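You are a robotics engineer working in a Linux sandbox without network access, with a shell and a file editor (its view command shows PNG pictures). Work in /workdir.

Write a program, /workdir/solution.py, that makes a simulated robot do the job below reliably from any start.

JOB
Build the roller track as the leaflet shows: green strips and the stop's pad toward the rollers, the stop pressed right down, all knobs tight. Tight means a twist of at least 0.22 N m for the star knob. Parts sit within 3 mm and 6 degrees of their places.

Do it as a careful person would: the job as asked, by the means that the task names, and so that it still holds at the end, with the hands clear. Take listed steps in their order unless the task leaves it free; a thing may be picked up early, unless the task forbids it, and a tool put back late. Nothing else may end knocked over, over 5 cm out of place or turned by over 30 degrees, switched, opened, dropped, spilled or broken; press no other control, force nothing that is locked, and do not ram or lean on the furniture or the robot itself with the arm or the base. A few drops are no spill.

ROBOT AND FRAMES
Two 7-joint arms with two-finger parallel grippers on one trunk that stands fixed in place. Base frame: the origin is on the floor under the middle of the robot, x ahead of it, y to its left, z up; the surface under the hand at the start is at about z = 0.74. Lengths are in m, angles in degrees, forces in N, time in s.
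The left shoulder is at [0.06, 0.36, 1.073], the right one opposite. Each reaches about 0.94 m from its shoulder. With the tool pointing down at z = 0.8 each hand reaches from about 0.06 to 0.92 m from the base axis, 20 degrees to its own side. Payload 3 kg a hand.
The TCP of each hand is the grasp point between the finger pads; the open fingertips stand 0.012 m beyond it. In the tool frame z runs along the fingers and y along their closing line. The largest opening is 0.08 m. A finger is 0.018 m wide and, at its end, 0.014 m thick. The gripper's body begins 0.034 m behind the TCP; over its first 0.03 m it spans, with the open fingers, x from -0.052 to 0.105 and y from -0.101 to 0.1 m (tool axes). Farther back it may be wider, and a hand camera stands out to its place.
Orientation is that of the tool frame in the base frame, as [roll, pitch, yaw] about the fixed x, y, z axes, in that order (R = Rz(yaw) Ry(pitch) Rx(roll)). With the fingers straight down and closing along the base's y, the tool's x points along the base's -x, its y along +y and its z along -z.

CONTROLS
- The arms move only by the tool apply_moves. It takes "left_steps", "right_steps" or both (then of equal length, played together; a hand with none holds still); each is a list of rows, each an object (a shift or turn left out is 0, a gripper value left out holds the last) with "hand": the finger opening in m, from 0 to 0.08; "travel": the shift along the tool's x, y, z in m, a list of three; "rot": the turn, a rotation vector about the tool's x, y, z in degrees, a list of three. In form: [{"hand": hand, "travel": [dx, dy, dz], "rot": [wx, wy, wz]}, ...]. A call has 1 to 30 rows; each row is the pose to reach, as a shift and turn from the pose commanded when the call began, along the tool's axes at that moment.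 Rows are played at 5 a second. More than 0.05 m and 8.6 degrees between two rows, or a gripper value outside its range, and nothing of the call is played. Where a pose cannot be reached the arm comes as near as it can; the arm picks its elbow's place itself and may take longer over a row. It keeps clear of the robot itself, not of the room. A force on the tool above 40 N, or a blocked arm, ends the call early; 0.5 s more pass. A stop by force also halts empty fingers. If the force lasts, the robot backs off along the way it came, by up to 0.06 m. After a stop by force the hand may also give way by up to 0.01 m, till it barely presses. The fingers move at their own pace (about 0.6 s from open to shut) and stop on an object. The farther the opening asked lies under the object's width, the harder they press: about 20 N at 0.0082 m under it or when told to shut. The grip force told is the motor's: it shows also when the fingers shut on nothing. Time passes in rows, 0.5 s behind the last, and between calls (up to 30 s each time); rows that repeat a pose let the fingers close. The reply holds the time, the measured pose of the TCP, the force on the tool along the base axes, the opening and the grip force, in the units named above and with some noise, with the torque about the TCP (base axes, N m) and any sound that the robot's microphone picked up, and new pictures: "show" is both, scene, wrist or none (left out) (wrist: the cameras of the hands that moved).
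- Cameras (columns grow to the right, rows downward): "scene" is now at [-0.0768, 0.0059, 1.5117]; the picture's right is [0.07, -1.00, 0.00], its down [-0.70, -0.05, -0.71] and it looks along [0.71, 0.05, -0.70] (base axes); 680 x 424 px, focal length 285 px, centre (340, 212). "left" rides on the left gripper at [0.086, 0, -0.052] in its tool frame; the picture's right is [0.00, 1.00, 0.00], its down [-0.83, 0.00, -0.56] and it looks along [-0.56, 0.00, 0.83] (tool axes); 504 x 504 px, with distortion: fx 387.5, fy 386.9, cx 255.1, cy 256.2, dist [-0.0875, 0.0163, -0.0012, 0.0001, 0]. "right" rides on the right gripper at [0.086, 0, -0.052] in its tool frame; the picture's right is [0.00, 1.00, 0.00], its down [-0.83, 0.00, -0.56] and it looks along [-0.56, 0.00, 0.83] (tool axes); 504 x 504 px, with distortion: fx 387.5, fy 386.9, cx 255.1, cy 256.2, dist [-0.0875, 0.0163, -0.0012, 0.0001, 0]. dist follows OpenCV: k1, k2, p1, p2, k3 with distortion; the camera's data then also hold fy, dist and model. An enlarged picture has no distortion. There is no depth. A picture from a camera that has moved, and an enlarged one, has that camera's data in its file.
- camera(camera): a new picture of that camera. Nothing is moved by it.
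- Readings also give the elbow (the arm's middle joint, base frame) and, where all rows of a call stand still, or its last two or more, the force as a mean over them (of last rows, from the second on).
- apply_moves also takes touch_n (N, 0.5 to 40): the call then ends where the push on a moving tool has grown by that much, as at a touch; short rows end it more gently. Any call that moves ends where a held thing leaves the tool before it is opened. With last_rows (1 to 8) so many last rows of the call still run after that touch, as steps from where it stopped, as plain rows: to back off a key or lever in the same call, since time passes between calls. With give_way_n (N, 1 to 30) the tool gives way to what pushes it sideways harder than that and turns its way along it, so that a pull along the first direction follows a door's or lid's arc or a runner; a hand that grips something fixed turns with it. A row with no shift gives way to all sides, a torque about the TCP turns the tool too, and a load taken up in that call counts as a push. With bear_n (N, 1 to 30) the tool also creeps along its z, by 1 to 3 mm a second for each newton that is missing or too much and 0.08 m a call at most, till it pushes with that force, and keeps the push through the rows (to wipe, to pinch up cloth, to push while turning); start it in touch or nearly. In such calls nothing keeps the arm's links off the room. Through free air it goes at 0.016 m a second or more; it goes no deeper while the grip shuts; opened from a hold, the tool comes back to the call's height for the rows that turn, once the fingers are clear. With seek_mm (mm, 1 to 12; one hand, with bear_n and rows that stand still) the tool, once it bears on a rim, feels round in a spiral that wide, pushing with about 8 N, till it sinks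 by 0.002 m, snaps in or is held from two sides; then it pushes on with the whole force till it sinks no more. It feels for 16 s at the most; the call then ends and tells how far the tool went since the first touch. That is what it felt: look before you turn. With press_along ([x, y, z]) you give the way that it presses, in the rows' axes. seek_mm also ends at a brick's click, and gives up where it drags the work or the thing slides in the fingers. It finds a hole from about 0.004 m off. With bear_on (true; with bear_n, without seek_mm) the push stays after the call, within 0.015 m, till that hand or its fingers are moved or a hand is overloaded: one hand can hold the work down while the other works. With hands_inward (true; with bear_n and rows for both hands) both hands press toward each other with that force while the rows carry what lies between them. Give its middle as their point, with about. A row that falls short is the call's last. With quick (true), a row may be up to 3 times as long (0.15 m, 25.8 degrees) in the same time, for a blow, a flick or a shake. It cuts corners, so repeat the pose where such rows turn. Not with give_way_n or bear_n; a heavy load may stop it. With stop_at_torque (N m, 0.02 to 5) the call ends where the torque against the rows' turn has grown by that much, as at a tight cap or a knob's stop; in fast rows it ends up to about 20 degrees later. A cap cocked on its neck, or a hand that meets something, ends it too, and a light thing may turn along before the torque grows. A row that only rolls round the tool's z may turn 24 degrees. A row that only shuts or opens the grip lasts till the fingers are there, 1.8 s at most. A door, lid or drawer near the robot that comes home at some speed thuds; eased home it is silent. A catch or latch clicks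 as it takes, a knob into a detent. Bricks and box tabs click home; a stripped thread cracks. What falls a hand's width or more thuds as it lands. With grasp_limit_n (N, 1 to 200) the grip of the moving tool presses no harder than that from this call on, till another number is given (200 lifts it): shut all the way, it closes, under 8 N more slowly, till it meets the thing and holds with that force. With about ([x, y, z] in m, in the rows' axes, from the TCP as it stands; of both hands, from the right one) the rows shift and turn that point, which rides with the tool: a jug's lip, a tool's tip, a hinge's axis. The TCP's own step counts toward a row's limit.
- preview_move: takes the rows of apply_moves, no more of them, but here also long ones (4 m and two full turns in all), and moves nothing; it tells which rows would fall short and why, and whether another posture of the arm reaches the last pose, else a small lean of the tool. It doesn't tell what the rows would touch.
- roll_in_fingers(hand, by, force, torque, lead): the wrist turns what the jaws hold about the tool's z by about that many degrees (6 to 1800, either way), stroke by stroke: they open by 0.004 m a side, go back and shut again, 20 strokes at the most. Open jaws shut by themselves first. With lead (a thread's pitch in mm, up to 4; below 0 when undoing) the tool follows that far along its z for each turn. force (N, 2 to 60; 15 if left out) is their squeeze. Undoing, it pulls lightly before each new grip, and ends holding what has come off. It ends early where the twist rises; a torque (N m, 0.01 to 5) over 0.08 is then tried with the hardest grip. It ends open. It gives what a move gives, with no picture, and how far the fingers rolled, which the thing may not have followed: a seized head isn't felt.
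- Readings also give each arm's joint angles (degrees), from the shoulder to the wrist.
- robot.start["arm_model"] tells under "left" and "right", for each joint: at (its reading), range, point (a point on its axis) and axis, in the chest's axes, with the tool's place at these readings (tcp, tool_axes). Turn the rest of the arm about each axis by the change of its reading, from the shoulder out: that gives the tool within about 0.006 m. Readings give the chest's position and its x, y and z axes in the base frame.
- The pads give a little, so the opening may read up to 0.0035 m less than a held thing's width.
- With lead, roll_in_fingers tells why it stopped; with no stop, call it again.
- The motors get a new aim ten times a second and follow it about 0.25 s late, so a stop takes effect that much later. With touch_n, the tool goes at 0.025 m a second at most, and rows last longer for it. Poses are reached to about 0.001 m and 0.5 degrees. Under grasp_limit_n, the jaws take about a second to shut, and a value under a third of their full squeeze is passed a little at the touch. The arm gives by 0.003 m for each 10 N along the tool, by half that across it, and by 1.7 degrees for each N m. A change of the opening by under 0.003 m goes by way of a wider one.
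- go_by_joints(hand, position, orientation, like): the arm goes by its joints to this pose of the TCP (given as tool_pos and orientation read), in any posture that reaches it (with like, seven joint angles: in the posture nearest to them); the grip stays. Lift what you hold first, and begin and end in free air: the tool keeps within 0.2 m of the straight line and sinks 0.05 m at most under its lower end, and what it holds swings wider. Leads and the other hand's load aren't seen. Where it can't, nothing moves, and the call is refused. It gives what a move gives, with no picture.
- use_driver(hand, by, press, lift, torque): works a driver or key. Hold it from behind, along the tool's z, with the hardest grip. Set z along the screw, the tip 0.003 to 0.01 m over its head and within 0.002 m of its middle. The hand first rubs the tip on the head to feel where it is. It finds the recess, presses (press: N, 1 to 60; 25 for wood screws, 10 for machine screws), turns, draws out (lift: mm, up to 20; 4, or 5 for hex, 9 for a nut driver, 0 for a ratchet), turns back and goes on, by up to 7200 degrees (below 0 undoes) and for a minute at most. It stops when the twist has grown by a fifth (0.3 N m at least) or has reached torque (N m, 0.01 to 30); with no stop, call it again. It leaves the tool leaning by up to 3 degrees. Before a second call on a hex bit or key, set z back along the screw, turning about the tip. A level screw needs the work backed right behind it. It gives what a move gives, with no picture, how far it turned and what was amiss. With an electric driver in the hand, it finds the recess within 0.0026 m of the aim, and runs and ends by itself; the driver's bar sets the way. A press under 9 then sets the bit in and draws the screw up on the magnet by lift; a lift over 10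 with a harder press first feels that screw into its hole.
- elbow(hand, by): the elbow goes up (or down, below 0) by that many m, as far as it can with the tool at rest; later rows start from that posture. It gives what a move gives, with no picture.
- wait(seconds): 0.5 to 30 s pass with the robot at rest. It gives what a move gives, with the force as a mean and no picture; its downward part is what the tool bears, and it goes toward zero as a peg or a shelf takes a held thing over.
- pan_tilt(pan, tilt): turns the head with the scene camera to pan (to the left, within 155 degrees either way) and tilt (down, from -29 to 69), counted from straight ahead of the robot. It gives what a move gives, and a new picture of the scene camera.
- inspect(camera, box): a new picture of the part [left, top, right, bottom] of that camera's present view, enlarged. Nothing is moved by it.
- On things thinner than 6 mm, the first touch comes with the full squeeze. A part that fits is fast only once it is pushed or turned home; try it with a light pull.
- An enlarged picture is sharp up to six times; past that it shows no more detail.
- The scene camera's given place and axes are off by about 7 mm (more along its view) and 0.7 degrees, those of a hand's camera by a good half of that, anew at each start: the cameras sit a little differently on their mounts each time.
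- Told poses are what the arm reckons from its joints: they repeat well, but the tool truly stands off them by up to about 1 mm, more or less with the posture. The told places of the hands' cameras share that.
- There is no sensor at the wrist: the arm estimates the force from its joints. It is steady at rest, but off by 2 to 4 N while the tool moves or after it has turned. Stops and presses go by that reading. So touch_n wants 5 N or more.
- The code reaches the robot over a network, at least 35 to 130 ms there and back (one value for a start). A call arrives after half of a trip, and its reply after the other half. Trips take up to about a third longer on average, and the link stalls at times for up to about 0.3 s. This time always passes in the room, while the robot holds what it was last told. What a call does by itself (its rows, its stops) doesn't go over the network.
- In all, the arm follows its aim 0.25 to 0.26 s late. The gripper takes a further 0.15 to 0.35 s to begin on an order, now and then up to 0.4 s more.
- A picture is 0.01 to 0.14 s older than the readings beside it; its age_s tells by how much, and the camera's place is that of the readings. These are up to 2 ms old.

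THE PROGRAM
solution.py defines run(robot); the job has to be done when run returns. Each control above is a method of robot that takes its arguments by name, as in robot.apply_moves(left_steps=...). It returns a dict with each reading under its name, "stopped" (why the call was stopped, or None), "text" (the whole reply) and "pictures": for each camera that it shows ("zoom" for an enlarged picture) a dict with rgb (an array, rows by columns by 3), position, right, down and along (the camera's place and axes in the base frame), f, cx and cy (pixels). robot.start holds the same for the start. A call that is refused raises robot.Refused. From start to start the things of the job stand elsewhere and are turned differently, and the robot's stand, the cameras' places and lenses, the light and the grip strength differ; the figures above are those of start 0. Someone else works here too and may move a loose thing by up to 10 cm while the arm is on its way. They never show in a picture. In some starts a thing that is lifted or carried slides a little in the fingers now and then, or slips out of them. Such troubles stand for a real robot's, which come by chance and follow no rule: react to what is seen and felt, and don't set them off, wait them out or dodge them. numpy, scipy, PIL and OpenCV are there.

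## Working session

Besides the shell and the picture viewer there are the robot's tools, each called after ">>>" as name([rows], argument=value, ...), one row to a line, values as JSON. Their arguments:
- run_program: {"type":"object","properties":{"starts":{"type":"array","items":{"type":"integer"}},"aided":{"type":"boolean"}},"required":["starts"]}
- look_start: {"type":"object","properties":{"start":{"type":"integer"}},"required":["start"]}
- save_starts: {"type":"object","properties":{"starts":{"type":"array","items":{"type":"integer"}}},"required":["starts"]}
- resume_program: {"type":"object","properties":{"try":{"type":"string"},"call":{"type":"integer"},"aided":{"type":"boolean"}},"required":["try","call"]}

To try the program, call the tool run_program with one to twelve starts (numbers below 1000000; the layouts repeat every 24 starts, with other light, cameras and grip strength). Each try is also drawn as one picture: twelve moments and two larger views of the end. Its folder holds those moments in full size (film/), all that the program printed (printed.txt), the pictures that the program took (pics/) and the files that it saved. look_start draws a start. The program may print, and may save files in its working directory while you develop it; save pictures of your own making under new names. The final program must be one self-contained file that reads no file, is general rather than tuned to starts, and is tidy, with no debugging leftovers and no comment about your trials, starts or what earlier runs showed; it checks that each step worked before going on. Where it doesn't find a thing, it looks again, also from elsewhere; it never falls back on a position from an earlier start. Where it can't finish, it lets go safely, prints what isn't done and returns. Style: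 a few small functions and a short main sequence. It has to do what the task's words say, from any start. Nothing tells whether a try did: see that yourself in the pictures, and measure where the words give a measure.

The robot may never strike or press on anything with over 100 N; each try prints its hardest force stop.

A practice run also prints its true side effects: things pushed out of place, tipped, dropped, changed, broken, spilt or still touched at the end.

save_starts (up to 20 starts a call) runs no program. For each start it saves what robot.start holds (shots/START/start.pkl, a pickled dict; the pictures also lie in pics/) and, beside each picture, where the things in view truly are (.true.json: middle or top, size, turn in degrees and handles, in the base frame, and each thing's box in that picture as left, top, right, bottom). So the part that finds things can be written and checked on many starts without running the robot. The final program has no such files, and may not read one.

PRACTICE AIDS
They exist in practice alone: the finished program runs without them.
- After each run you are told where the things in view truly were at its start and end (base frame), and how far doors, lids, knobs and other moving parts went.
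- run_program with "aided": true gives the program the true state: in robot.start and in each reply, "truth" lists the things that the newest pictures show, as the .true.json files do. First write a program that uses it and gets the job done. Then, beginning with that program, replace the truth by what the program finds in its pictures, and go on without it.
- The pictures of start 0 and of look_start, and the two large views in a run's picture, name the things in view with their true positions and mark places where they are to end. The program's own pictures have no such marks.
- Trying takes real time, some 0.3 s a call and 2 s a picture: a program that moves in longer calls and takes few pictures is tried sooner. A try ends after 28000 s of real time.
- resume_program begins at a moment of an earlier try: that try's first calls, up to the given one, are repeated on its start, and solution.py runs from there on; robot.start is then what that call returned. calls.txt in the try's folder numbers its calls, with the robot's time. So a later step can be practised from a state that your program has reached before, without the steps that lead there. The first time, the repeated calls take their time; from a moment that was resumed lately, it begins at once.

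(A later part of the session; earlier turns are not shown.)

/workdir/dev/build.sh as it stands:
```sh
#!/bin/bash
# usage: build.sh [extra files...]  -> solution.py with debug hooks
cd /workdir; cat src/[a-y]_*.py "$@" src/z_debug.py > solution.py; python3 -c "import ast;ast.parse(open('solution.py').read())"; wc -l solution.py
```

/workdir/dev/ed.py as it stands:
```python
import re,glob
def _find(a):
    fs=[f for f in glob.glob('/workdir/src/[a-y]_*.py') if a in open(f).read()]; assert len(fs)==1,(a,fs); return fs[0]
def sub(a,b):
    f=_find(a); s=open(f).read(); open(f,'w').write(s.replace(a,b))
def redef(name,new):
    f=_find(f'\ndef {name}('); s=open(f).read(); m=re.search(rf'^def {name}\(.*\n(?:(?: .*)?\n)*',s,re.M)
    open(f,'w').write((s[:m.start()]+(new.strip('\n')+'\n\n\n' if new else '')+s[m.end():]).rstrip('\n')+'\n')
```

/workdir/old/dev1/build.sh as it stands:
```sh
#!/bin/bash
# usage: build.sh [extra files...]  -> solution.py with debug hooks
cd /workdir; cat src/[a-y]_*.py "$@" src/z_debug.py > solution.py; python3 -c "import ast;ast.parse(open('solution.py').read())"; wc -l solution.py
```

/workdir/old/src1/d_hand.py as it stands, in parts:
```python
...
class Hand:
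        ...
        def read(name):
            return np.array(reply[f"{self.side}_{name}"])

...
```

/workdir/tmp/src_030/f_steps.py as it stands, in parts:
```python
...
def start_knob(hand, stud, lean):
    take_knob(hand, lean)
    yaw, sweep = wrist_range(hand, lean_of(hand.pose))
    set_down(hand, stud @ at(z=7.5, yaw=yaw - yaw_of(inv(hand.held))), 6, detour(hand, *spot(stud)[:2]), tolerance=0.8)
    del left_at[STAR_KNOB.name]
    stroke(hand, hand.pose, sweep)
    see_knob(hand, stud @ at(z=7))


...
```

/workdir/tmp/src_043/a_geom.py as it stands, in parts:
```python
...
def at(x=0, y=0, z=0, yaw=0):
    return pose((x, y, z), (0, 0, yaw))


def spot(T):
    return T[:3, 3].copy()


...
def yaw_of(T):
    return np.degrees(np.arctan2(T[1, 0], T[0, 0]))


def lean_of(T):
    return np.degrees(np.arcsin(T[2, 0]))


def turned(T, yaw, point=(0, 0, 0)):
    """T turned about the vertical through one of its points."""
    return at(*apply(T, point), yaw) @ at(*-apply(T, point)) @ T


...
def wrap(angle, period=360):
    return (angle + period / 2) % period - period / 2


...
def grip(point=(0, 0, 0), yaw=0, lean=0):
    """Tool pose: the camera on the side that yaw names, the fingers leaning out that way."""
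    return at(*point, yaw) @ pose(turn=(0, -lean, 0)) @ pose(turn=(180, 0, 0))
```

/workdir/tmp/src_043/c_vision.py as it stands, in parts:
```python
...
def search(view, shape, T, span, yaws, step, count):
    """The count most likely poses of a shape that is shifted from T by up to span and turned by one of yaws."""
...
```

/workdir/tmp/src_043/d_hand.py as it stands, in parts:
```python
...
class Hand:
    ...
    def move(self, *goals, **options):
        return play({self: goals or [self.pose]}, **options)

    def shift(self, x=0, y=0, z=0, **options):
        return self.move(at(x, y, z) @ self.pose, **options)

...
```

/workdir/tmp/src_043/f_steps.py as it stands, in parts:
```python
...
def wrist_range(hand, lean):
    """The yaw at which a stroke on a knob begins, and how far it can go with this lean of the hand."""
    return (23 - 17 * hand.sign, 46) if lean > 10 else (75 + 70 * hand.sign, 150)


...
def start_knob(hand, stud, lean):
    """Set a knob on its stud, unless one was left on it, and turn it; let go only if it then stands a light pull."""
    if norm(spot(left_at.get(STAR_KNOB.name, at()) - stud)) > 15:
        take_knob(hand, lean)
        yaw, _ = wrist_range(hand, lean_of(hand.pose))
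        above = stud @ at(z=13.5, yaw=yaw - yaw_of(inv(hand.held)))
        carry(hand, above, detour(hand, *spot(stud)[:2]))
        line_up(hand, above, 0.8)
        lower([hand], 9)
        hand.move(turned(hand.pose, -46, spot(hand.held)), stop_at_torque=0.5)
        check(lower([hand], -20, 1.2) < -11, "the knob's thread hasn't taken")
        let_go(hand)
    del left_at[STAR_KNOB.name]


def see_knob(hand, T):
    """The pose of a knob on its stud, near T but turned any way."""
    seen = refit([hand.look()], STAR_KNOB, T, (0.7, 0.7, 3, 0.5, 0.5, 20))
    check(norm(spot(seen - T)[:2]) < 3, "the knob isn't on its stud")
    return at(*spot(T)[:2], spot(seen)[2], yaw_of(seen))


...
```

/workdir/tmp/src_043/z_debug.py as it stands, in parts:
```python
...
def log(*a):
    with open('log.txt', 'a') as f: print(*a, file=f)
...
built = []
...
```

```bash
cd /workdir && python3 - <<'P'
import re,glob
for f in sorted(glob.glob('runs/043_*/log.txt')):
    steps={}; cur=None
    for l in open(f):
        if l.startswith('STEP'):
            cur=steps.setdefault(l.split()[1],[]) if 'tighten' in l else None; prev=None; y0=None; mv=None
        if cur is None: continue
        m=re.search(r'#(\d+).*yaw (\S+) .* F \[(.*?)\] M \[(.*?)\] w (\S+)',l)
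        if m and float(m[5])<38: mv=f"{(y0-float(m[2]))%360:3.0f}°{float(m[4].split()[2]):+.2f}"+('T' if 'TWIST' in l else ' ')
        elif m: y0=float(m[2])
        m=re.search(r'see_knob.* at \[(.*?)\] \[(.*?)\] q (\S+)',l)
        if m:
            y=float(m[2].split()[2]); d=0 if prev is None else (prev-y+15)%60-15; prev=y
            cur.append(f"{mv} d{d:+3.0f} y{y%60:.0f} z{m[1].split()[2]}")
    for k,v in steps.items():
        if k in('17','21'): print(f[-11:-8],k,len(v),' |'.join(v[-4:]))
import collections
g=[]
for f in glob.glob('runs/0[2-4]*/log.txt'):
    v=[float(m) for m in re.findall(r' w 3[23]\.\d (\d\d\.\d) ',open(f).read())]
    if len(v)>20: g.append(round(sorted(v)[len(v)//2]))
print(sorted(g))
P
grep -B7 "hasn't taken" runs/043_start109/log.txt runs/043_start112/log.txt runs/043_start114/log.txt -h | grep -v "^--" | sed -E 's/ q \[[^]]*\]//; s/ +/ /g' | cut -c1-150 | grep -v "^ #.* 0\.[0-9] $" | tail -48
```

```text
108 17 17 150°-0.03  d+30 y59 z69.9 |104°-0.09T d+21 y38 z69.9 |  6°-0.06T d +0 y37 z69.7 | 30°-0.13  d +0 y37 z69.7
108 21 20  46°-0.02  d+38 y36 z70.4 | 46°+0.41  d+29 y7 z70.4 | 45°+0.42  d +1 y6 z70.4 | 30°+0.18  d +0 y6 z70.7
109 17 17 150°+0.01  d+28 y51 z69.8 |114°-0.48T d-13 y5 z69.5 |  9°+0.19T d +1 y4 z69.5 |  9°+0.01T d +2 y2 z69.4
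109 21 25  46°+0.16T d+42 y13 z69.8 | 46°+0.18  d +9 y4 z69.7 | 46°+0.01  d +0 y3 z69.5 | 30°+0.18T d +0 y3 z69.6
110 17 17 150°+0.03  d+32 y20 z69.9 | 48°-0.38T d-15 y35 z69.9 | 15°-0.42T d +3 y32 z69.7 | 17°-0.33T d +2 y30 z69.7
110 21 20  46°+0.14  d+42 y22 z70.2 | 36°-0.64T d+25 y58 z70.0 |  1°-0.67T d +1 y57 z69.8 |  1°-0.63T d +2 y55 z69.8
111 17 19   3°-0.27T d +9 y39 z70.2 |  1°-0.35T d +6 y33 z70.3 |  3°-0.73T d +0 y32 z70.1 |  3°-0.29T d +1 y32 z70.1
111 21 21  39°-0.14T d+24 y55 z70.1 | 12°-0.07T d +8 y47 z70.2 | 13°+0.20T d +0 y47 z70.2 | 14°+0.11T d -0 y47 z70.2
112 17 18  64°-0.15T d +5 y32 z69.6 |  4°+0.00T d+10 y22 z69.6 |  2°-0.37T d +1 y21 z69.6 |  3°-0.60T d +2 y19 z69.5
112 21 25  46°+0.17  d+41 y23 z69.1 | 38°-0.35T d+26 y56 z68.6 |  2°-0.46T d +0 y56 z68.6 |  5°+0.00T d +2 y54 z68.5
113 17 18  40°+0.12T d+43 y45 z69.8 |  9°-0.35T d +7 y38 z69.8 | 12°-0.29T d +4 y35 z69.8 | 15°-0.59T d +3 y32 z69.8
113 21 26  22°-0.10T d+12 y2 z68.5 | 25°-0.43T d +5 y57 z68.5 |  0°+0.15T d +0 y57 z68.3 |  1°-0.32T d -0 y57 z68.4
114 17 18  83°-0.22T d+16 y35 z69.6 | 16°+0.05T d +4 y31 z69.5 | 22°+0.04T d +0 y30 z69.6 | 20°+0.18T d +0 y30 z69.6
114 21 25  46°+0.48  d+32 y14 z69.3 | 46°+0.02  d+12 y2 z69.2 | 45°+0.16  d +1 y1 z69.5 | 30°+0.24T d -2 y4 z68.5
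115 17 18  64°-0.26T d-13 y42 z69.9 | 33°+0.00T d +4 y38 z69.6 |360°+0.16T d +1 y37 z69.8 |  1°+0.21T d -1 y38 z69.8
115 21 25  46°+0.05  d-14 y26 z70.1 | 46°-0.02  d+22 y5 z69.6 | 46°+0.08  d +2 y2 z69.9 | 29°+0.36  d +0 y2 z69.9
116 17 17 150°-0.04  d+32 y20 z70.0 | 51°-0.28T d-12 y33 z70.1 | 18°+0.32T d +1 y32 z70.2 | 16°-0.07T d +0 y32 z70.0
116 21 20  46°+0.25  d-14 y24 z70.2 | 25°-0.08T d+21 y3 z70.3 | 37°-0.03T d +0 y3 z70.3 | 30°+0.32  d +0 y3 z70.6
117 17 17 150°-0.33  d+30 y27 z70.2 | 69°-0.12T d-10 y37 z70.3 |  0°+0.23T d +1 y37 z70.1 |  1°-0.05T d +0 y36 z70.1
117 21 20  46°+0.22  d-15 y24 z70.2 | 45°+0.36  d+27 y58 z70.2 |  1°-0.27T d +0 y57 z69.8 | 30°+0.05  d +0 y57 z69.5
118 17 18  44°-0.24T d+42 y39 z69.7 | 15°-0.48T d +8 y31 z69.8 | 16°+0.23T d +0 y31 z69.9 | 30°+0.26  d +0 y30 z69.8
118 21 25  45°+0.22T d+36 y13 z69.4 | 21°-0.35T d+13 y0 z70.1 | 46°+0.30  d +0 y0 z70.0 | 29°+0.30  d +0 y60 z70.3
119 17 17 150°+0.11  d+32 y52 z69.6 | 73°-0.02T d+17 y35 z69.2 |  2°-0.33T d +2 y33 z69.2 |  3°-0.14T d +0 y33 z69.2
119 21 26  17°-0.21T d+21 y5 z69.1 | 24°-0.05T d+10 y56 z69.3 | 45°+0.25  d +0 y55 z69.3 | 29°-0.28T d +0 y55 z69.6
[20, 20, 20, 22, 22, 22, 23, 23, 23, 23, 24, 24, 25, 25, 25, 25, 26, 26, 26, 26, 26, 27, 28, 28, 28, 28, 28, 28, 28, 29, 29, 31, 31, 32, 32, 32, 32, 33, 34, 34, 34, 35, 35, 35, 35, 36, 37, 37, 37, 38, 39, 39, 39, 39, 40, 40, 40, 41, 41, 41, 41, 43, 43]
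 fit measure 0510_r KNOB n2 d [0.0 -0.5 0.4] [-0.0 -0.0 -0.0] at [-79.8 -112.9 103.9] [0.1 -0.1 -54.7] q 0.61 F[0.7 -0.4 0.2]0.70
 #511 r 921.3 [-78.3 -111.3 99.9] yaw 4.8 lean 0.2 F [-3.4 -6.9 -3.7] M [0.64 -0.21 0.21] w 33.3 27.0 
 fit measure 0512_r KNOB n2 d [0.1 -0.1 -0.3] [-0.0 -0.0 -0.0] at [-79.0 -111.9 83.8] [0.1 -0.1 -55.2] q 0.63 F[0.8 -0.5 0.1]0.68
 #513 r 923.7 [-78.3 -111.3 94.5] yaw 4.8 lean 0.2 F [-1.7 0.5 1.1] M [-0.12 -0.20 -0.10] w 33.3 26.5 TOUCH 
 #514 r 924.7 [-78.3 -111.3 94.4] yaw 4.8 lean 0.4 F [-3.3 -1.6 7.3] M [-0.01 0.01 -0.04] w 33.3 26.9 
 #515 r 926.5 [-78.4 -111.6 94.3] yaw -41.2 lean 0.3 F [-7.4 -1.7 6.6] M [0.07 -0.21 0.08] w 33.3 27.3 
 #516 r 930.5 [-78.3 -111.9 110.4] yaw -41.2 lean 0.2 F [1.8 -0.8 -2.9] M [-0.04 0.14 -0.10] w 33.3 27.0 
TROUBLE 516 the knob's thread hasn't taken
 #528 r 960.2 [-78.5 -112.0 118.8] yaw 4.9 lean 0.6 F [-5.5 -5.7 -3.0] M [0.62 -0.34 0.11] w 33.3 27.1 
 fit measure 0529_r KNOB n2 d [0.4 -0.3 -0.5] [-0.0 -0.0 -0.0] at [-78.0 -112.4 102.7] [-0.3 -0.3 4.3] q 0.65 F[0.8 -0.4 0.3]0.69
 #530 r 962.5 [-79.9 -111.4 99.3] yaw 4.9 lean 0.2 F [-5.9 -5.9 -4.3] M [0.55 -0.31 0.05] w 33.3 26.6 
 fit measure 0531_r KNOB n10 d [0.4 -0.2 0.2] [-0.1 0.0 -0.0] at [-79.3 -111.9 83.4] [0.0 0.2 4.3] q 0.54 F[0.7 -0.6 0.2]0.66
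 #532 r 965.1 [-79.7 -111.4 93.8] yaw 4.9 lean 0.2 F [-1.1 -1.7 5.5] M [0.08 0.11 0.08] w 33.3 27.3 
 #533 r 967.0 [-79.5 -110.9 93.8] yaw -40.8 lean 0.4 F [-7.6 0.0 8.3] M [-0.25 -0.07 -0.15] w 33.3 27.1 
 #534 r 971.0 [-79.3 -110.9 110.5] yaw -40.8 lean 0.4 F [0.2 0.4 -0.8] M [-0.01 0.03 0.11] w 33.3 27.2 
TROUBLE 534 the knob's thread hasn't taken
 #546 r 1000.4 [-78.4 -112.3 119.9] yaw 5.0 lean 0.2 F [-3.0 -8.2 -5.8] M [0.74 -0.14 0.18] w 33.3 26.7 
 fit measure 0547_r KNOB n2 d [-0.0 -0.2 -0.2] [0.0 -0.0 -0.0] at [-79.1 -112.6 104.0] [-0.1 -0.0 4.8] q 0.59 F[0.7 -0.5 0.1]0.69
 #548 r 1002.7 [-78.5 -111.2 98.9] yaw 5.0 lean 0.2 F [-1.5 -6.2 -5.2] M [0.64 0.02 0.27] w 33.3 27.8 
 fit measure 0549_r KNOB n2 d [0.0 -0.2 0.2] [-0.0 -0.0 -0.0] at [-79.2 -111.7 83.2] [-0.1 -0.1 4.8] q 0.60 F[0.8 -0.2 0.3]0.68
 #550 r 1005.1 [-78.6 -111.2 94.3] yaw 5.0 lean 0.3 F [-3.8 -1.0 7.0] M [-0.04 -0.10 0.08] w 33.3 27.2 
 #551 r 1006.9 [-78.7 -111.4 94.0] yaw -40.9 lean 0.5 F [-6.1 -4.0 7.0] M [0.09 -0.23 -0.06] w 33.3 26.9 
 #552 r 1010.9 [-78.5 -111.3 109.9] yaw -40.8 lean 0.4 F [1.0 3.7 -1.2] M [-0.41 0.10 -0.09] w 33.3 26.8 
TROUBLE 552 the knob's thread hasn't taken
 #564 r 1040.5 [-79.0 -112.4 119.1] yaw 5.0 lean 0.2 F [-2.4 -4.3 -2.2] M [0.45 0.00 0.14] w 33.3 26.7 
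 fit measure 0565_r KNOB n2 d [-0.3 -0.4 -0.1] [0.0 -0.0 -0.0] at [-79.4 -112.9 103.5] [-0.1 -0.0 4.7] q 0.58 F[0.6 -0.5 0.3]0.69
 #566 r 1043.0 [-78.5 -111.4 98.7] yaw 5.0 lean 0.2 F [-5.0 -5.4 -2.7] M [0.60 -0.39 0.32] w 33.3 27.1 
 fit measure 0567_r KNOB n2 d [0.1 -0.0 -0.3] [0.0 -0.0 -0.0] at [-78.8 -111.9 82.8] [-0.1 -0.1 4.6] q 0.64 F[0.8 -0.3 0.4]0.66
 #568 r 1045.4 [-78.8 -111.1 94.3] yaw 5.0 lean 0.4 F [-3.0 -2.8 7.5] M [0.08 0.10 -0.05] w 33.3 26.9 
 #569 r 1047.2 [-78.9 -111.3 94.1] yaw -41.0 lean 0.1 F [-7.1 -0.5 7.8] M [-0.21 0.15 0.01] w 33.3 27.5 
 #570 r 1051.2 [-77.6 -111.9 109.6] yaw -41.0 lean 0.1 F [-0.9 -0.9 0.0] M [0.17 -0.22 -0.23] w 33.3 27.1 
TROUBLE 570 the knob's thread hasn't taken
 #494 r 895.7 [-78.8 -112.6 120.5] yaw 5.0 lean 0.6 F [-2.4 0.1 -7.7] M [0.42 0.22 -0.19] w 33.1 42.8 
 fit measure 0495_r KNOB n2 d [0.6 0.3 -0.5] [0.0 -0.0 0.0] at [-77.8 -112.2 104.0] [0.1 -0.4 65.4] q 0.60 F[0.1 -0.4 -0.1]0.66
 #496 r 897.9 [-79.5 -112.3 100.0] yaw 5.0 lean 0.4 F [-2.0 0.5 -6.7] M [0.40 0.25 -0.15] w 33.1 43.3 
 fit measure 0497_r KNOB n2 d [-0.1 -0.0 0.1] [0.0 -0.0 0.0] at [-78.9 -111.9 83.6] [0.4 0.1 65.4] q 0.62 F[0.2 -0.3 0.0]0.65
 #498 r 900.4 [-79.8 -112.0 94.9] yaw 5.0 lean 0.4 F [-3.8 -1.5 7.3] M [-0.02 -0.08 -0.08] w 33.1 42.9 
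 #499 r 902.2 [-79.7 -111.6 94.7] yaw -41.0 lean 0.3 F [-3.9 0.2 8.5] M [-0.28 -0.10 0.04] w 33.1 42.9 
 #500 r 906.3 [-79.9 -111.5 110.9] yaw -41.0 lean 0.1 F [-0.9 -0.9 -0.3] M [-0.01 -0.05 -0.01] w 33.1 42.9 
TROUBLE 500 the knob's thread hasn't taken
 #521 r 937.5 [-80.2 -112.6 120.0] yaw 5.1 lean 0.6 F [-0.7 1.4 -1.9] M [0.27 -0.03 0.26] w 33.2 31.0 
 fit measure 0522_r KNOB n2 d [-0.5 0.5 -0.2] [-0.0 -0.0 0.0] at [-80.1 -112.0 104.0] [0.1 -0.3 5.0] q 0.66 F[0.8 -1.3 0.1]0.63
 #523 r 939.7 [-78.8 -112.1 99.6] yaw 5.1 lean 0.4 F [-1.1 1.5 -0.9] M [0.27 0.06 0.29] w 33.2 31.0 
 fit measure 0524_r KNOB n2 d [0.3 -0.0 -0.2] [0.0 -0.0 0.0] at [-78.5 -111.5 83.4] [0.1 0.2 5.0] q 0.67 F[0.5 -1.2 -0.1]0.58
 #525 r 942.2 [-78.8 -112.1 94.4] yaw 5.1 lean 0.4 F [-2.2 -1.8 3.5] M [-0.03 0.04 -0.12] w 33.2 30.9 
 #526 r 944.0 [-78.8 -112.3 94.2] yaw -41.0 lean 0.7 F [-3.0 -0.3 6.3] M [0.02 0.04 0.12] w 33.2 30.5 
 #527 r 948.1 [-79.2 -112.2 110.8] yaw -41.0 lean 0.5 F [1.6 -0.7 -1.0] M [0.00 -0.06 -0.26] w 33.2 30.6 
TROUBLE 527 the knob's thread hasn't taken
```

```bash
cd /workdir && python3 - <<'P'
import re,glob,collections
rows=collections.defaultdict(list)
for f in sorted(glob.glob('runs/0[2-4]*/log.txt')):
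    L=open(f).read().split('\n'); st=None; mv=[]
    for l in L:
        if l.startswith('STEP'): st=l.split()[1] if 'start_knob' in l else None; mv=[]
        if not st: continue
        m=re.search(r'#(\d+) \w \S+ \[(.*?)\] yaw (\S+) lean (\S+) F \[(.*?)\] M \[(.*?)\] w (\S+)',l)
        if m:
            mv.append((float(m[2].split()[2]),float(m[3]),float(m[4]),float(m[5].split()[2]),float(m[7]),'TOUCH' in l,'TWIST' in l))
            if len(mv)>2 and 30<mv[-2][4]<36 and 30<mv[-3][4]<36 and abs(mv[-2][0]-mv[-3][0])<2.5 and 90<mv[-2][0]<102 and (abs(mv[-3][1]-mv[-2][1])>10 or mv[-2][6]):
                rows[(st,round(mv[-2][2]/10))].append(f"{mv[-3][1]-mv[-2][1]:.0f}{'T'*mv[-2][6]}/{mv[-2][4]:.1f}/{mv[-1][0]-mv[-2][0]:.0f}" + ('' if mv[-1][5] else '!!'))
for k,v in sorted(rows.items()): print(k,len(v),sum('!' in x for x in v),' '.join(v[-36:]) if k[0]=='16' else ' '.join(x for x in v if '!' in x or 'T' in x))
P
dev/lb 043_start109 580 592 | cut -c1-150
```

```text
('14', 3) 20 11 46/31.9/-1!! 46/32.5/-0!! 46/32.3/-2!! 46/33.5/-0!! 46/32.2/-1!! 46/33.3/-1!! 46/33.3/-0!! 46/33.3/-2!! 46/33.3/-2!! 46/32.1/0!! 46/31.9/0!!
('14', 4) 29 13 46/32.6/-1!! 46/31.9/-0!! 46/31.8/-3!! 46/33.2/-2!! 46/33.4/-2!! 46/31.9/-1!! 46/33.0/-2!! 46/33.2/-2!! 46/33.3/0!! 46/33.1/2!! 46/32.1/1!! 33/31.9/-59!! 46/32.8/19!!
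('14', 5) 3 3 46/32.0/-3!! 46/31.9/1!! 46/32.0/-5!!
('15', 3) 7 7 46/32.3/-11!! 46/33.1/-2!! 46/33.2/-2!! 46/32.0/-1!! 46/33.0/-1!! 46/31.9/0!! 46/33.0/0!!
('15', 4) 7 7 46/31.9/0!! 46/31.7/0!! 46/33.0/0!! 46/33.1/-0!! 46/33.2/-1!! 46/32.0/-0!! 46/31.8/-1!!
('15', 5) 1 1 46/32.0/0!!
('16', 0) 50 25 150/32.4/-1!! 150/32.4/-1!! 150/33.1/-1!! 150/31.9/-1!! 46/31.9/17!! 46/31.9/0 46/32.0/0 46/33.2/0 46/31.8/0 46/31.7/0 46/31.9/0 46/33.3/0 46/33.2/0 46/32.5/0 46/31.6/0 46/32.0/0 46/32.8/0 46/33.3/0 46/31.8/0 46/33.3/16!! 46/33.3/17!! 46/33.3/16!! 46/33.3/16!! 46/33.3/0 46/33.4/0 46/31.7/0 46/33.1/16!! 46/31.7/0 46/32.9/0 46/33.2/17!! 46/33.2/0 46/31.7/0 46/33.3/0 46/31.8/0 46/33.1/0 46/31.9/0
('16', 3) 1 1 46/31.8/-2!!
('18', 0) 14 14 120/33.1/-4!! 150/31.9/0!! 150/31.9/-1!! 150/33.3/0!! 150/31.9/0!! 150/31.9/1!! 150/32.0/-1!! 150/32.8/1!! 150/32.4/0!! 150/33.1/-0!! 150/33.4/0!! 150/32.9/0!! 150/33.7/1!! 150/33.4/1!!
('18', 3) 18 11 46/33.4/-1!! 46/33.0/-2!! 46/33.3/-2!! 46/32.9/1!! 46/33.1/-0!! 46/33.3/-1!! 46/32.0/-2!! 46/33.3/1!! 46/33.2/0!! 46/32.2/-0!! 46/33.1/-0!!
('18', 4) 25 7 46/33.1/-0!! 46/33.3/-1!! 46/33.0/-2!! 46/33.4/0!! 46/32.3/-2!! 46/33.0/-0!! 46/33.3/-2!!
('20', 0) 11 11 120/32.7/-5!! 150/32.5/0!! 150/33.2/-0!! 150/32.0/-0!! 150/31.6/-2!! 150/32.4/-1!! 150/32.4/1!! 45/33.2/-61!! 150/31.9/-1!! 150/31.9/-0!! 150/32.0/-2!!
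('20', 3) 17 9 46/32.9/0!! 46/33.0/-3!! 46/33.3/0!! 46/32.3/0!! 46/33.1/0!! 46/33.0/0!! 46/33.3/0!! 46/33.2/-1!! 46/33.3/0!!
('20', 4) 18 3 46/32.0/-1!! 46/32.3/0!! 46/33.1/-0!!
('20', 5) 4 4 46/33.1/-0!! 46/33.3/-4!! 46/33.3/0!! 46/33.0/-1!!
('22', 3) 3 3 46/32.9/-1!! 46/32.6/1!! 46/32.9/0!!
('22', 4) 4 4 46/32.5/-2!! 46/32.3/-1!! 46/31.6/-1!! 46/33.4/-2!!
('22', 5) 2 2 46/31.8/-5!! 46/31.8/-3!!
 #580 r 1070.2 [-127.6 -340.7 15.4] -169.2 0.1 F [1 1.3 0.8] w 33.3 26.9
 #581 r 1076.9 [-179.8 -217.2 61.9] 4.8 0.1 F [-5.1 -3.2 -3] w 33.3 26.3
 #582 r 1080.3 [-78.8 -112 119.4] 5.3 0.1 F [-4.9 -3.7 -4.1] w 33.3 27.1
  m 0583_r KNOB n2 d [0.1 -0.5 -0.2] [0 0 0] at [-79.6 -112.6 102.8] [0.1 0.1 65.2] q 0.64 F[0.8 -0.4 0.3]0.67
 #584 r 1082.5 [-78.5 -111.8 100.6] 4.8 0.1 F [-4 -3.9 -4.5] w 33.3 26.7
  m 0585_r KNOB n2 d [0 0 -0.1] [0 0 0] at [-79.4 -112.3 83.9] [0.2 0 64.7] q 0.67 F[0.7 -0.2 0]0.67
 #586 r 1085.4 [-78.7 -111.4 94.2] 4.7 0.1 F [-1.8 1.6 0.9] w 33.3 27 TOUCH
 #587 r 1086.5 [-78.7 -111.3 94.1] 4.7 0.1 F [-6.6 -1.8 6.6] w 33.3 27.4
 #588 r 1088.3 [-79.5 -111.4 93.1] -41.1 0.4 F [-5.2 -1.7 5.3] w 33.3 27.2
 #589 r 1090.5 [-79.5 -111.4 93.1] -41.2 0.3 F [-4.8 0.7 0.7] w 33.3 26.9 TOUCH
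 #590 r 1092.3 [-79.5 -111.4 93.2] -41.2 0.3 F [-3.3 -0.2 -0.5] w 33.3 26.9 TOUCH
 #591 r 1093.9 [-79.5 -111.4 93.3] -41.2 0.4 F [0.7 -0.5 0.2] w 43.2 0.1
 #592 r 1095.5 [-77.8 -112.7 153.1] -41.2 0.4 F [0.1 -0.8 -3] w 43.2 0
STEP 17 tighten_knob right call 592 18:32:31
```

```bash
cd /workdir && python3 - <<'P'
import re,glob,collections
rows=collections.defaultdict(list)
for f in sorted(glob.glob('runs/036*/log.txt')+glob.glob('runs/043*/log.txt')):
    st=None; mv=[]; k=None
    for l in open(f):
        if l.startswith('STEP'): st=l.split()[1] if 'start_knob' in l else None; mv=[]
        if not st: continue
        m=re.search(r'fit measure .* at \[(.*?)\]',l)
        if m and mv: k=[float(x) for x in m[1].split()]; off=k[2]-mv[-1][0]
        m=re.search(r'#(\d+) \w \S+ \[(.*?)\] yaw (\S+) lean (\S+) F \[(.*?)\] M \[(.*?)\] w (\S+)',l)
        if m:
            mv.append((float(m[2].split()[2]),float(m[3]),float(m[4]),float(m[5].split()[2]),float(m[7]),'TOUCH' in l,'TWIST' in l))
            if len(mv)>2 and 30<mv[-2][4]<36 and 30<mv[-3][4]<36 and abs(mv[-2][0]-mv[-3][0])<2.5 and 90<mv[-2][0]<102 and (abs(mv[-3][1]-mv[-2][1])>10 or mv[-2][6]):
                rows[st].append(f"{mv[-3][0]+off:.1f}>{mv[-2][0]+off:.1f}/F{mv[-3][3]:.0f},{mv[-2][3]:.0f}" + ('' if mv[-1][5] else '!!'))
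for k,v in sorted(rows.items()): print(k,len(v),' '.join(v))
P
```

```text
14 25 77.2>77.0/F4,5 77.8>77.8/F3,2 77.6>77.4/F5,2 78.2>78.0/F4,5 77.3>77.1/F3,4 77.8>77.8/F3,3 78.1>77.9/F4,2 77.1>77.1/F5,1 77.5>77.4/F5,4 78.0>77.8/F8,1 83.1>83.3/F0,-0!! 78.1>78.2/F6,7 78.3>78.1/F5,3 76.8>77.0/F1,-2 77.5>77.4/F3,2 76.5>76.4/F0,-2 77.7>77.4/F5,4 77.8>77.6/F2,2 78.0>77.5/F5,3 78.0>77.8/F5,4 76.5>76.5/F1,1 76.0>75.6/F0,3 77.5>77.6/F-0,1 77.7>77.5/F4,4 77.4>77.4/F4,6
16 30 78.3>78.0/F7,5 77.1>76.8/F4,4 78.3>78.2/F6,5 77.2>77.0/F6,6 77.3>77.1/F6,6 76.8>76.6/F3,-1 77.9>77.5/F6,6 77.3>76.7/F5,6 77.1>77.0/F7,5 77.6>77.5/F6,6 77.2>77.0/F2,1 77.0>76.9/F6,5 78.2>78.0/F5,7 78.3>78.2/F7,7!! 77.9>77.9/F6,8!! 78.6>78.3/F7,7!! 78.4>78.2/F8,8!! 77.4>76.4/F7,5 78.2>78.0/F5,7 76.6>76.6/F1,0 78.5>78.3/F7,8!! 77.7>77.6/F5,7 77.2>77.0/F6,6 78.2>78.0/F4,6!! 76.9>76.7/F7,6 77.8>77.7/F3,5 78.2>78.0/F6,4 78.1>78.0/F-0,-1 77.2>77.1/F6,6 77.2>77.0/F6,4
18 24 77.8>77.5/F6,4 76.9>76.6/F3,5 77.4>77.3/F3,2 76.8>76.7/F1,4 76.6>76.5/F4,2 77.1>76.9/F1,2 77.9>77.9/F4,6 77.2>77.1/F2,5 77.6>77.3/F3,2 78.0>77.8/F4,6 76.7>76.5/F3,4 77.9>77.7/F5,3 76.7>76.3/F5,5 76.3>76.3/F5,1 77.2>77.0/F4,2 77.8>77.8/F5,3 76.7>76.5/F4,1 76.5>76.6/F3,3 76.9>76.7/F2,5 77.3>77.5/F2,4 77.4>77.2/F-0,0 77.9>77.7/F5,5 77.9>77.8/F3,6 77.6>77.5/F4,6
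20 23 77.6>77.3/F5,5 76.4>76.1/F2,6 78.1>78.0/F-0,0 75.8>75.6/F0,-2 77.2>77.0/F3,2 79.4>79.4/F7,9 75.8>75.7/F2,2 75.4>75.3/F1,-1 77.9>77.7/F3,4 75.3>75.2/F0,-1 78.1>77.9/F5,5 77.0>76.8/F2,-0 76.6>76.5/F1,1 77.6>77.5/F-1,3 77.8>77.8/F5,6 75.2>75.3/F1,-0 76.4>76.3/F-2,2 77.2>76.9/F2,8 76.5>76.4/F-1,2 77.3>77.2/F5,6 76.7>76.7/F2,4 77.6>77.3/F4,5 77.6>77.4/F5,3
```

```bash
cd /workdir && python3 - <<'P'
import sys; sys.path.insert(0,'dev')
from ed import *
sub('''        yaw, _ = wrist_range(hand, lean_of(hand.pose))''','''        yaw, sweep = wrist_range(hand, lean_of(hand.pose))''')
sub('''turned(hand.pose, -46, spot(hand.held))''','''turned(hand.pose, -sweep, spot(hand.held))''')
P
cat > tmp/exp.py <<'P'


def experiment(hand, stud, lean):
    yaw, sweep = wrist_range(hand, lean)
    start = stud @ grip((0, 0, 19), yaw, lean)
    hand.move(start, hold=1)
    T = see_knob(hand, built[-1][1]); out = [f'{yaw_of(T) % 60:.1f}']
    def M(): return hand.r[hand.side + '_ft_torque'][2]
    def go(angle, **k):
        nonlocal T
        hand.move(hand.pose, turned(hand.pose, -angle), width=0, **k)
        s = f"{wrap(yaw - yaw_of(hand.pose)):.0f}deg M{M():+.2f}" + 'T' * bool(hand.r['stopped'])
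        hand.move(hand.pose, turned(hand.pose, wrap(yaw_of(start) - yaw_of(hand.pose))), width=46)
        hand.move(start)
        T = see_knob(hand, T); out.append(f'| {s} {yaw_of(T) % 60:.1f}')
    def still(angle):
        nonlocal T
        hand.move(hand.pose, turned(hand.pose, -angle), width=0)
        s = f"S{wrap(yaw - yaw_of(hand.pose)):.0f}deg M{M():+.2f}"
        hand.move(width=46, hold=4)
        hand.move(start); hand.move(start)
        T = see_knob(hand, T); out.append(f'| {s} {yaw_of(T) % 60:.1f}')
    go(46); go(46); still(46); go(100); go(46, stop_at_torque=0.5); go(46, stop_at_torque=0.5); go(46)
    log('EXP', f"{hand.side}", *out)
    out = []
    hand.move(turned(start, 3)); hand.move(start, turn=1, hold=8); out.append(f'base {M():+.2f}')
    hand.move(width=0, hold=4); out.append(f"{hand.r[hand.side + '_grip_force']:.0f}N")
    for _ in range(24):
        hand.move(turned(hand.pose, -2.5), turn=1.3, hold=8); out.append(f'{wrap(yaw - yaw_of(hand.pose)):.0f}:{M():+.2f}/{hand.width:.1f}')
    hand.move(width=46, hold=8); out.append(f'open {M():+.2f}')
    hand.move(start); hand.move(start); T = see_knob(hand, T)
    log('EXP on', *out, f'{yaw_of(T) % 60:.1f}')
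    out = []
    hand.move(turned(start, -63)); hand.move(turned(start, -60), turn=1, hold=8); out.append(f'base {M():+.2f}')
    hand.move(width=0, hold=4)
    for _ in range(24):
        hand.move(turned(hand.pose, 2.5), turn=1.3, hold=8); out.append(f'{wrap(yaw - yaw_of(hand.pose)):.0f}:{M():+.2f}/{hand.width:.1f}')
    log('EXP off', *out)
    out = []
    for _ in range(28):
        hand.move(turned(hand.pose, -2.5), turn=1.3, hold=8); out.append(f'{wrap(yaw - yaw_of(hand.pose)):.0f}:{M():+.2f}/{hand.width:.1f}')
    hand.move(width=46, hold=8); out.append(f'open {M():+.2f}')
    hand.move(start); hand.move(start); T = see_knob(hand, T)
    log('EXP on again', *out, f'{yaw_of(T) % 60:.1f}')
    hand.shift(z=40)

def job(left, right):
    stud = at(-79, -112, 70)
    return [(find_frame, right), (find_frame, left), (fit_near_rail, right, left), (start_knob, right, stud, 0), (tighten_knob, right, stud, 0), (experiment, right, stud, 0)]
CAP = 450
P
dev/build.sh tmp/exp.py
```

```text
1231 solution.py
```

>>> run_program(starts=[108,112,115])

```text
start 108: the program ran to its end; ended at 574 s after 293 calls; force stops 0; side effects: none; picture: runs/044_start108/film.png
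truly, at the start (base frame, m): steel roller middle [0.727, 0.357, 0.76], turned -64.0 degrees; steel roller middle [0.777, 0.253, 0.76], turned -64.0 degrees; steel roller middle [0.736, -0.241, 0.76], turned -90.0 degrees; steel roller middle [0.736, -0.299, 0.76], turned -90.0 degrees; brake roller middle [0.752, 0.305, 0.76], turned -64.0 degrees; steel roller middle [0.736, -0.357, 0.76], turned -90.0 degrees; guide rail middle [0.583, 0.222, 0.75], turned -84.0 degrees; guide rail middle [0.579, -0.21, 0.75], turned -100.0 degrees; star knob middle [0.613, -0.427, 0.751], turned -117.0 degrees; star knob middle [0.707, -0.458, 0.751], turned -110.0 degrees; star knob middle [0.794, -0.426, 0.751], turned -94.0 degrees; star knob middle [0.941, -0.35, 0.751], turned -54.0 degrees; end stop middle [0.626, 0.451, 0.766], turned -73.0 degrees; roller cradle middle [0.736, -0.299, 0.749], turned -90.0 degrees; roller cradle middle [0.752, 0.305, 0.749], turned -64.0 degrees
truly, at the end (base frame, m): steel roller middle [0.727, 0.357, 0.76], turned -64.0 degrees; steel roller middle [0.777, 0.253, 0.76], turned -64.0 degrees; steel roller middle [0.736, -0.241, 0.76], turned -90.0 degrees; steel roller middle [0.736, -0.299, 0.76], turned -90.0 degrees; brake roller middle [0.752, 0.305, 0.76], turned -64.0 degrees; steel roller middle [0.736, -0.357, 0.76], turned -90.0 degrees; guide rail middle [0.583, 0.222, 0.75], turned -84.0 degrees; guide rail middle [0.75, 0.012, 0.8], turned -90.0 degrees; star knob middle [0.748, -0.1, 0.821], turned 1.0 degrees; star knob middle [0.707, -0.458, 0.751], turned -110.0 degrees; star knob middle [0.794, -0.426, 0.751], turned -94.0 degrees; star knob middle [0.941, -0.35, 0.751], turned -54.0 degrees; end stop middle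 [0.626, 0.451, 0.766], turned -73.0 degrees; roller cradle middle [0.736, -0.299, 0.749], turned -90.0 degrees; roller cradle middle [0.752, 0.305, 0.749], turned -64.0 degrees
The roller track is built.

start 112: the program ran to its end; ended at 690 s after 307 calls; force stops 0; side effects: none; picture: runs/044_start112/film.png
truly, at the start (base frame, m): steel roller middle [0.753, 0.361, 0.76], turned -72.0 degrees; steel roller middle [0.788, 0.25, 0.76], turned -72.0 degrees; steel roller middle [0.82, -0.259, 0.76], turned -88.0 degrees; steel roller middle [0.822, -0.317, 0.76], turned -88.0 degrees; brake roller middle [0.77, 0.306, 0.76], turned -72.0 degrees; steel roller middle [0.824, -0.375, 0.76], turned -88.0 degrees; guide rail middle [0.576, 0.266, 0.75], turned -86.0 degrees; guide rail middle [0.644, -0.235, 0.75], turned -64.0 degrees; star knob middle [0.668, -0.423, 0.751], turned -75.0 degrees; star knob middle [0.78, -0.507, 0.751], turned -96.0 degrees; star knob middle [0.781, -0.445, 0.751], turned -69.0 degrees; star knob middle [0.892, -0.491, 0.751], turned -56.0 degrees; end stop middle [0.772, 0.452, 0.766], turned -79.0 degrees; roller cradle middle [0.77, 0.306, 0.749], turned -72.0 degrees
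truly, at the end (base frame, m): steel roller middle [0.753, 0.361, 0.76], turned -72.0 degrees; steel roller middle [0.788, 0.25, 0.76], turned -72.0 degrees; steel roller middle [0.82, -0.259, 0.76], turned -88.0 degrees; steel roller middle [0.822, -0.317, 0.76], turned -88.0 degrees; brake roller middle [0.77, 0.306, 0.76], turned -72.0 degrees; steel roller middle [0.824, -0.375, 0.76], turned -88.0 degrees; guide rail middle [0.576, 0.266, 0.75], turned -86.0 degrees; guide rail middle [0.751, 0.012, 0.8], turned -90.0 degrees; star knob middle [0.733, -0.3, 0.753], turned 16.0 degrees; star knob middle [0.78, -0.507, 0.751], turned -96.0 degrees; star knob middle [0.748, -0.1, 0.821], turned 40.0 degrees; star knob middle [0.892, -0.491, 0.751], turned -56.0 degrees; end stop middle [0.772, 0.452, 0.766], turned -79.0 degrees; roller cradle middle [0.77, 0.306, 0.749], turned -72.0 degrees; roller cradle middle [0.822, -0.317, 0.749], turned -88.0 degrees
start_knob: stopped in row 23 (right hand): the held thing left the tool; the commanded pose is now the measured one
start_knob: the knob's thread hasn't taken
The roller track is built.

start 115: the program ran to its end; ended at 607 s after 287 calls; force stops 0; side effects: none; picture: runs/044_start115/film.png
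truly, at the start (base frame, m): steel roller middle [0.854, 0.341, 0.76], turned -92.0 degrees; steel roller middle [0.85, 0.225, 0.76], turned -92.0 degrees; steel roller middle [0.751, -0.243, 0.76], turned -88.0 degrees; steel roller middle [0.753, -0.301, 0.76], turned -88.0 degrees; brake roller middle [0.852, 0.283, 0.76], turned -92.0 degrees; steel roller middle [0.755, -0.359, 0.76], turned -88.0 degrees; guide rail middle [0.65, 0.257, 0.75], turned -115.0 degrees; guide rail middle [0.59, -0.201, 0.75], turned -94.0 degrees; star knob middle [0.64, -0.399, 0.751], turned -73.0 degrees; star knob middle [0.819, -0.503, 0.751], turned -90.0 degrees; star knob middle [0.766, -0.442, 0.751], turned -121.0 degrees; star knob middle [0.892, -0.373, 0.751], turned -96.0 degrees; end stop middle [0.775, 0.483, 0.766], turned -115.0 degrees; roller cradle middle [0.753, -0.301, 0.749], turned -88.0 degrees
truly, at the end (base frame, m): steel roller middle [0.854, 0.341, 0.76], turned -92.0 degrees; steel roller middle [0.85, 0.225, 0.76], turned -92.0 degrees; steel roller middle [0.751, -0.243, 0.76], turned -88.0 degrees; steel roller middle [0.753, -0.301, 0.76], turned -88.0 degrees; brake roller middle [0.852, 0.283, 0.76], turned -92.0 degrees; steel roller middle [0.755, -0.359, 0.76], turned -88.0 degrees; guide rail middle [0.65, 0.257, 0.75], turned -115.0 degrees; guide rail middle [0.751, 0.012, 0.8], turned -90.0 degrees; star knob middle [0.748, -0.1, 0.821], turned 59.0 degrees; star knob middle [0.819, -0.503, 0.751], turned -90.0 degrees; star knob middle [0.766, -0.442, 0.751], turned -121.0 degrees; star knob middle [0.892, -0.373, 0.751], turned -96.0 degrees; end stop middle [0.775, 0.483, 0.766], turned -115.0 degrees; roller cradle middle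 [0.753, -0.301, 0.749], turned -88.0 degrees; roller cradle middle [0.852, 0.283, 0.749], turned -92.0 degrees
The roller track is built.
```

```bash
cd /workdir; for d in runs/044_*; do echo ${d: -3}; grep EXP $d/log.txt; done; grep -B8 "hasn't taken" runs/044_start112/log.txt | sed -E 's/ q \[[^]]*\]//; s/ +/ /g' | cut -c1-150
```

```text
108
EXP right 38.0 | 45deg M+0.42 33.2 | 46deg M+0.42 32.8 | S46deg M+0.44 32.3 | 100deg M+0.16 31.8 | 8deg M+0.08T 31.9 | 6deg M+0.20T 31.5 | 45deg M+0.31 31.2
EXP on base -0.04 23N 3:+0.16/32.0 5:+0.48/32.2 8:+0.13/32.3 10:+0.20/32.6 12:+0.08/32.8 15:+0.22/33.1 18:+0.28/33.3 20:+0.32/33.3 23:+0.05/33.4 25:+0.01/33.4 28:+0.07/33.3 30:+0.00/33.1 33:-0.03/33.0 35:-0.27/32.6 38:-0.06/32.3 40:+0.06/32.0 43:+0.30/32.0 45:+0.25/32.3 47:+0.23/32.5 50:+0.16/32.8 52:+0.17/33.1 55:+0.24/33.3 57:+0.05/33.3 60:+0.01/33.4 open -0.18 28.9
EXP off base -0.03 58:-0.07/33.3 55:-0.06/33.3 52:+0.10/33.1 50:+0.02/32.8 47:+0.06/32.6 45:+0.24/32.2 43:+0.02/32.0 40:+0.15/32.0 38:-0.43/32.3 35:-0.12/32.5 33:+0.13/32.8 30:-0.17/33.0 28:-0.21/33.3 25:-0.18/33.3 23:-0.24/33.4 20:+0.01/33.4 18:+0.06/33.4 15:-0.20/33.3 12:-0.02/33.1 10:-0.17/32.8 7:+0.15/32.6 4:+0.01/32.2 3:-0.23/32.0 0:-0.33/32.0
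EXP on again 2:+0.32/32.0 5:+0.30/32.2 7:+0.01/32.5 10:+0.28/32.8 12:+0.17/33.0 15:+0.30/33.3 17:+0.06/33.3 20:-0.07/33.4 22:+0.01/33.4 25:+0.14/33.3 27:+0.09/33.3 30:-0.28/33.0 33:-0.18/32.6 35:-0.22/32.3 38:-0.14/32.0 39:+0.15/32.0 42:+0.31/32.2 45:+0.30/32.6 47:+0.15/32.8 50:-0.03/33.0 52:+0.12/33.3 55:+0.07/33.3 57:+0.08/33.4 60:+0.09/33.4 62:+0.13/33.3 65:-0.14/33.1 67:-0.22/33.0 70:-0.07/32.6 open -0.09 31.1
112
EXP right 28.5 | 45deg M+0.52 13.9 | 45deg M+0.54 13.5 | S45deg M+0.53 12.7 | 100deg M+0.28 12.1 | 0deg M-0.02T 12.0 | 0deg M+0.35T 12.0 | 45deg M+0.53 11.5
EXP on base -0.06 42N 2:+0.13/31.9 4:+0.38/32.2 7:+0.18/32.4 9:+0.05/32.6 12:+0.35/32.9 14:-0.12/33.1 17:-0.08/33.1 20:-0.10/33.1 22:+0.08/33.1 25:-0.28/33.1 27:-0.37/32.9 30:-0.34/32.4 33:-0.55/32.2 35:-0.09/31.9 37:-0.14/31.7 39:+0.32/31.9 42:+0.42/31.9 44:+0.35/32.4 47:+0.25/32.6 49:+0.21/32.9 52:+0.15/32.9 54:+0.19/33.1 57:+0.07/33.1 60:-0.09/33.1 open -0.02 6.8
EXP off base -0.10 58:-0.13/33.1 55:-0.15/33.1 52:-0.08/33.1 50:-0.08/32.9 47:-0.01/32.6 45:+0.02/32.4 42:+0.13/31.9 40:+0.08/31.7 38:-0.31/31.7 35:-0.06/31.9 33:-0.43/32.2 30:-0.33/32.4 28:-0.38/32.6 25:-0.15/32.9 23:-0.18/32.9 20:-0.08/33.1 17:-0.01/33.1 15:+0.05/33.1 12:+0.02/33.1 10:-0.07/33.1 7:-0.07/32.9 4:-0.04/32.4 2:+0.45/32.4 -1:+0.48/31.9
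EXP on again 2:+0.27/32.2 4:+0.10/32.4 7:+0.02/32.6 9:+0.18/32.9 12:+0.02/33.1 15:+0.20/33.1 17:-0.08/33.1 20:-0.24/33.1 22:-0.11/33.1 25:-0.30/32.9 28:+0.05/32.6 30:-0.33/32.4 33:-0.39/31.9 35:+0.05/31.7 37:+0.31/31.7 39:+0.34/31.9 42:+0.30/32.4 44:+0.34/32.6 47:+0.19/32.9 49:+0.06/32.9 52:+0.16/33.1 54:+0.06/33.1 57:+0.07/33.1 60:+0.01/33.1 62:-0.01/32.9 65:+0.03/32.6 67:-0.11/32.4 70:-0.38/31.9 open -0.02 9.7
115
EXP right 28.3 | 46deg M+0.08 28.1 | 46deg M+0.14 27.9 | S46deg M+0.07 27.5 | 99deg M+0.48 27.2 | 21deg M+0.17T 27.0 | 21deg M-0.02T 26.9 | 46deg M+0.15 26.5
EXP on base +0.02 32N 2:+0.31/33.3 5:-0.02/33.3 8:+0.17/33.0 10:-0.14/33.0 12:+0.02/32.6 15:-0.06/32.6 18:-0.02/32.0 20:+0.25/32.0 22:+0.27/32.0 24:+0.40/32.3 27:+0.22/32.6 29:+0.22/32.6 32:+0.36/33.0 35:+0.23/33.0 37:+0.25/33.3 40:+0.19/33.3 42:+0.01/33.3 45:-0.04/33.0 48:+0.00/33.0 50:-0.14/32.6 53:-0.10/32.6 55:-0.16/32.0 57:+0.22/32.0 59:+0.34/32.0 open +0.14 24.7
EXP off base +0.04 58:+0.07/32.0 55:-0.26/32.0 53:-0.36/32.3 50:-0.08/32.3 48:-0.19/32.6 45:-0.11/33.0 43:-0.08/33.0 40:-0.28/33.0 38:-0.20/33.3 35:-0.05/33.3 33:+0.01/33.3 30:-0.08/33.0 27:+0.22/33.0 25:+0.04/32.6 22:+0.19/32.3 19:+0.23/32.0 17:-0.04/32.0 15:-0.38/32.0 13:+0.03/32.0 10:-0.28/32.0 8:-0.14/32.0 5:-0.07/32.0 3:-0.10/32.0 0:+0.10/32.0
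EXP on again 2:+0.19/32.0 5:+0.19/32.0 7:+0.13/32.0 9:+0.26/32.0 12:+0.35/32.0 14:+0.33/32.0 16:+0.46/32.3 19:+0.38/32.3 22:+0.07/32.6 24:+0.26/33.0 27:+0.29/33.0 29:+0.16/33.3 32:+0.10/33.3 34:+0.12/33.3 37:+0.16/33.3 40:+0.12/33.0 42:-0.14/32.6 45:+0.06/32.6 48:-0.20/32.3 50:-0.02/32.0 52:+0.39/32.0 54:+0.45/32.0 57:+0.39/32.3 59:+0.34/32.6 62:+0.36/32.6 64:+0.35/33.0 67:+0.24/33.0 69:+0.26/33.3 open +0.10 28.6
 #74 r 154.3 [-78.3 -111.2 117.7] yaw 4.8 lean 0.3 F [-0.7 0.2 -6.3] M [0.47 0.35 -0.11] w 33.1 42.6 
 fit measure 0075_r KNOB n4 d [0.8 0.0 0.8] [0.0 -0.0 0.0] at [-77.2 -111.2 102.4] [0.3 -0.2 -174.9] q 0.53 F[-0.2 -0.4 -0.8]0.66
 #76 r 156.0 [-79.7 -112.2 98.9] yaw 4.8 lean 0.3 F [-1.9 1.3 -6.3] M [0.29 0.27 -0.07] w 33.1 42.7 
 fit measure 0077_r KNOB n2 d [0.1 0.0 -0.3] [0.0 -0.0 0.0] at [-78.5 -112.1 83.3] [0.3 -0.1 -174.9] q 0.56 F[-0.2 -0.4 -0.8]0.54
 #78 r 158.2 [-80.0 -112.1 94.5] yaw 4.8 lean 0.3 F [-1.2 0.6 3.3] M [-0.05 -0.09 0.02] w 33.1 42.6 TOUCH 
 #79 r 159.9 [-80.0 -112.1 94.5] yaw 4.8 lean 0.3 F [-0.9 0.4 -0.1] M [-0.03 -0.03 -0.02] w 33.1 41.9 TOUCH 
 #80 r 164.3 [-79.7 -111.6 94.3] yaw -144.9 lean 1.1 F [-3.8 -2.6 5.3] M [-0.25 0.04 0.03] w 33.1 42.6 
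 #81 r 168.4 [-77.6 -111.5 114.3] yaw -145.2 lean 0.7 F [-1.3 -1.5 -2.5] M [0.04 -0.13 -0.05] w 33.1 42.6 
TROUBLE 81 the knob's thread hasn't taken
```

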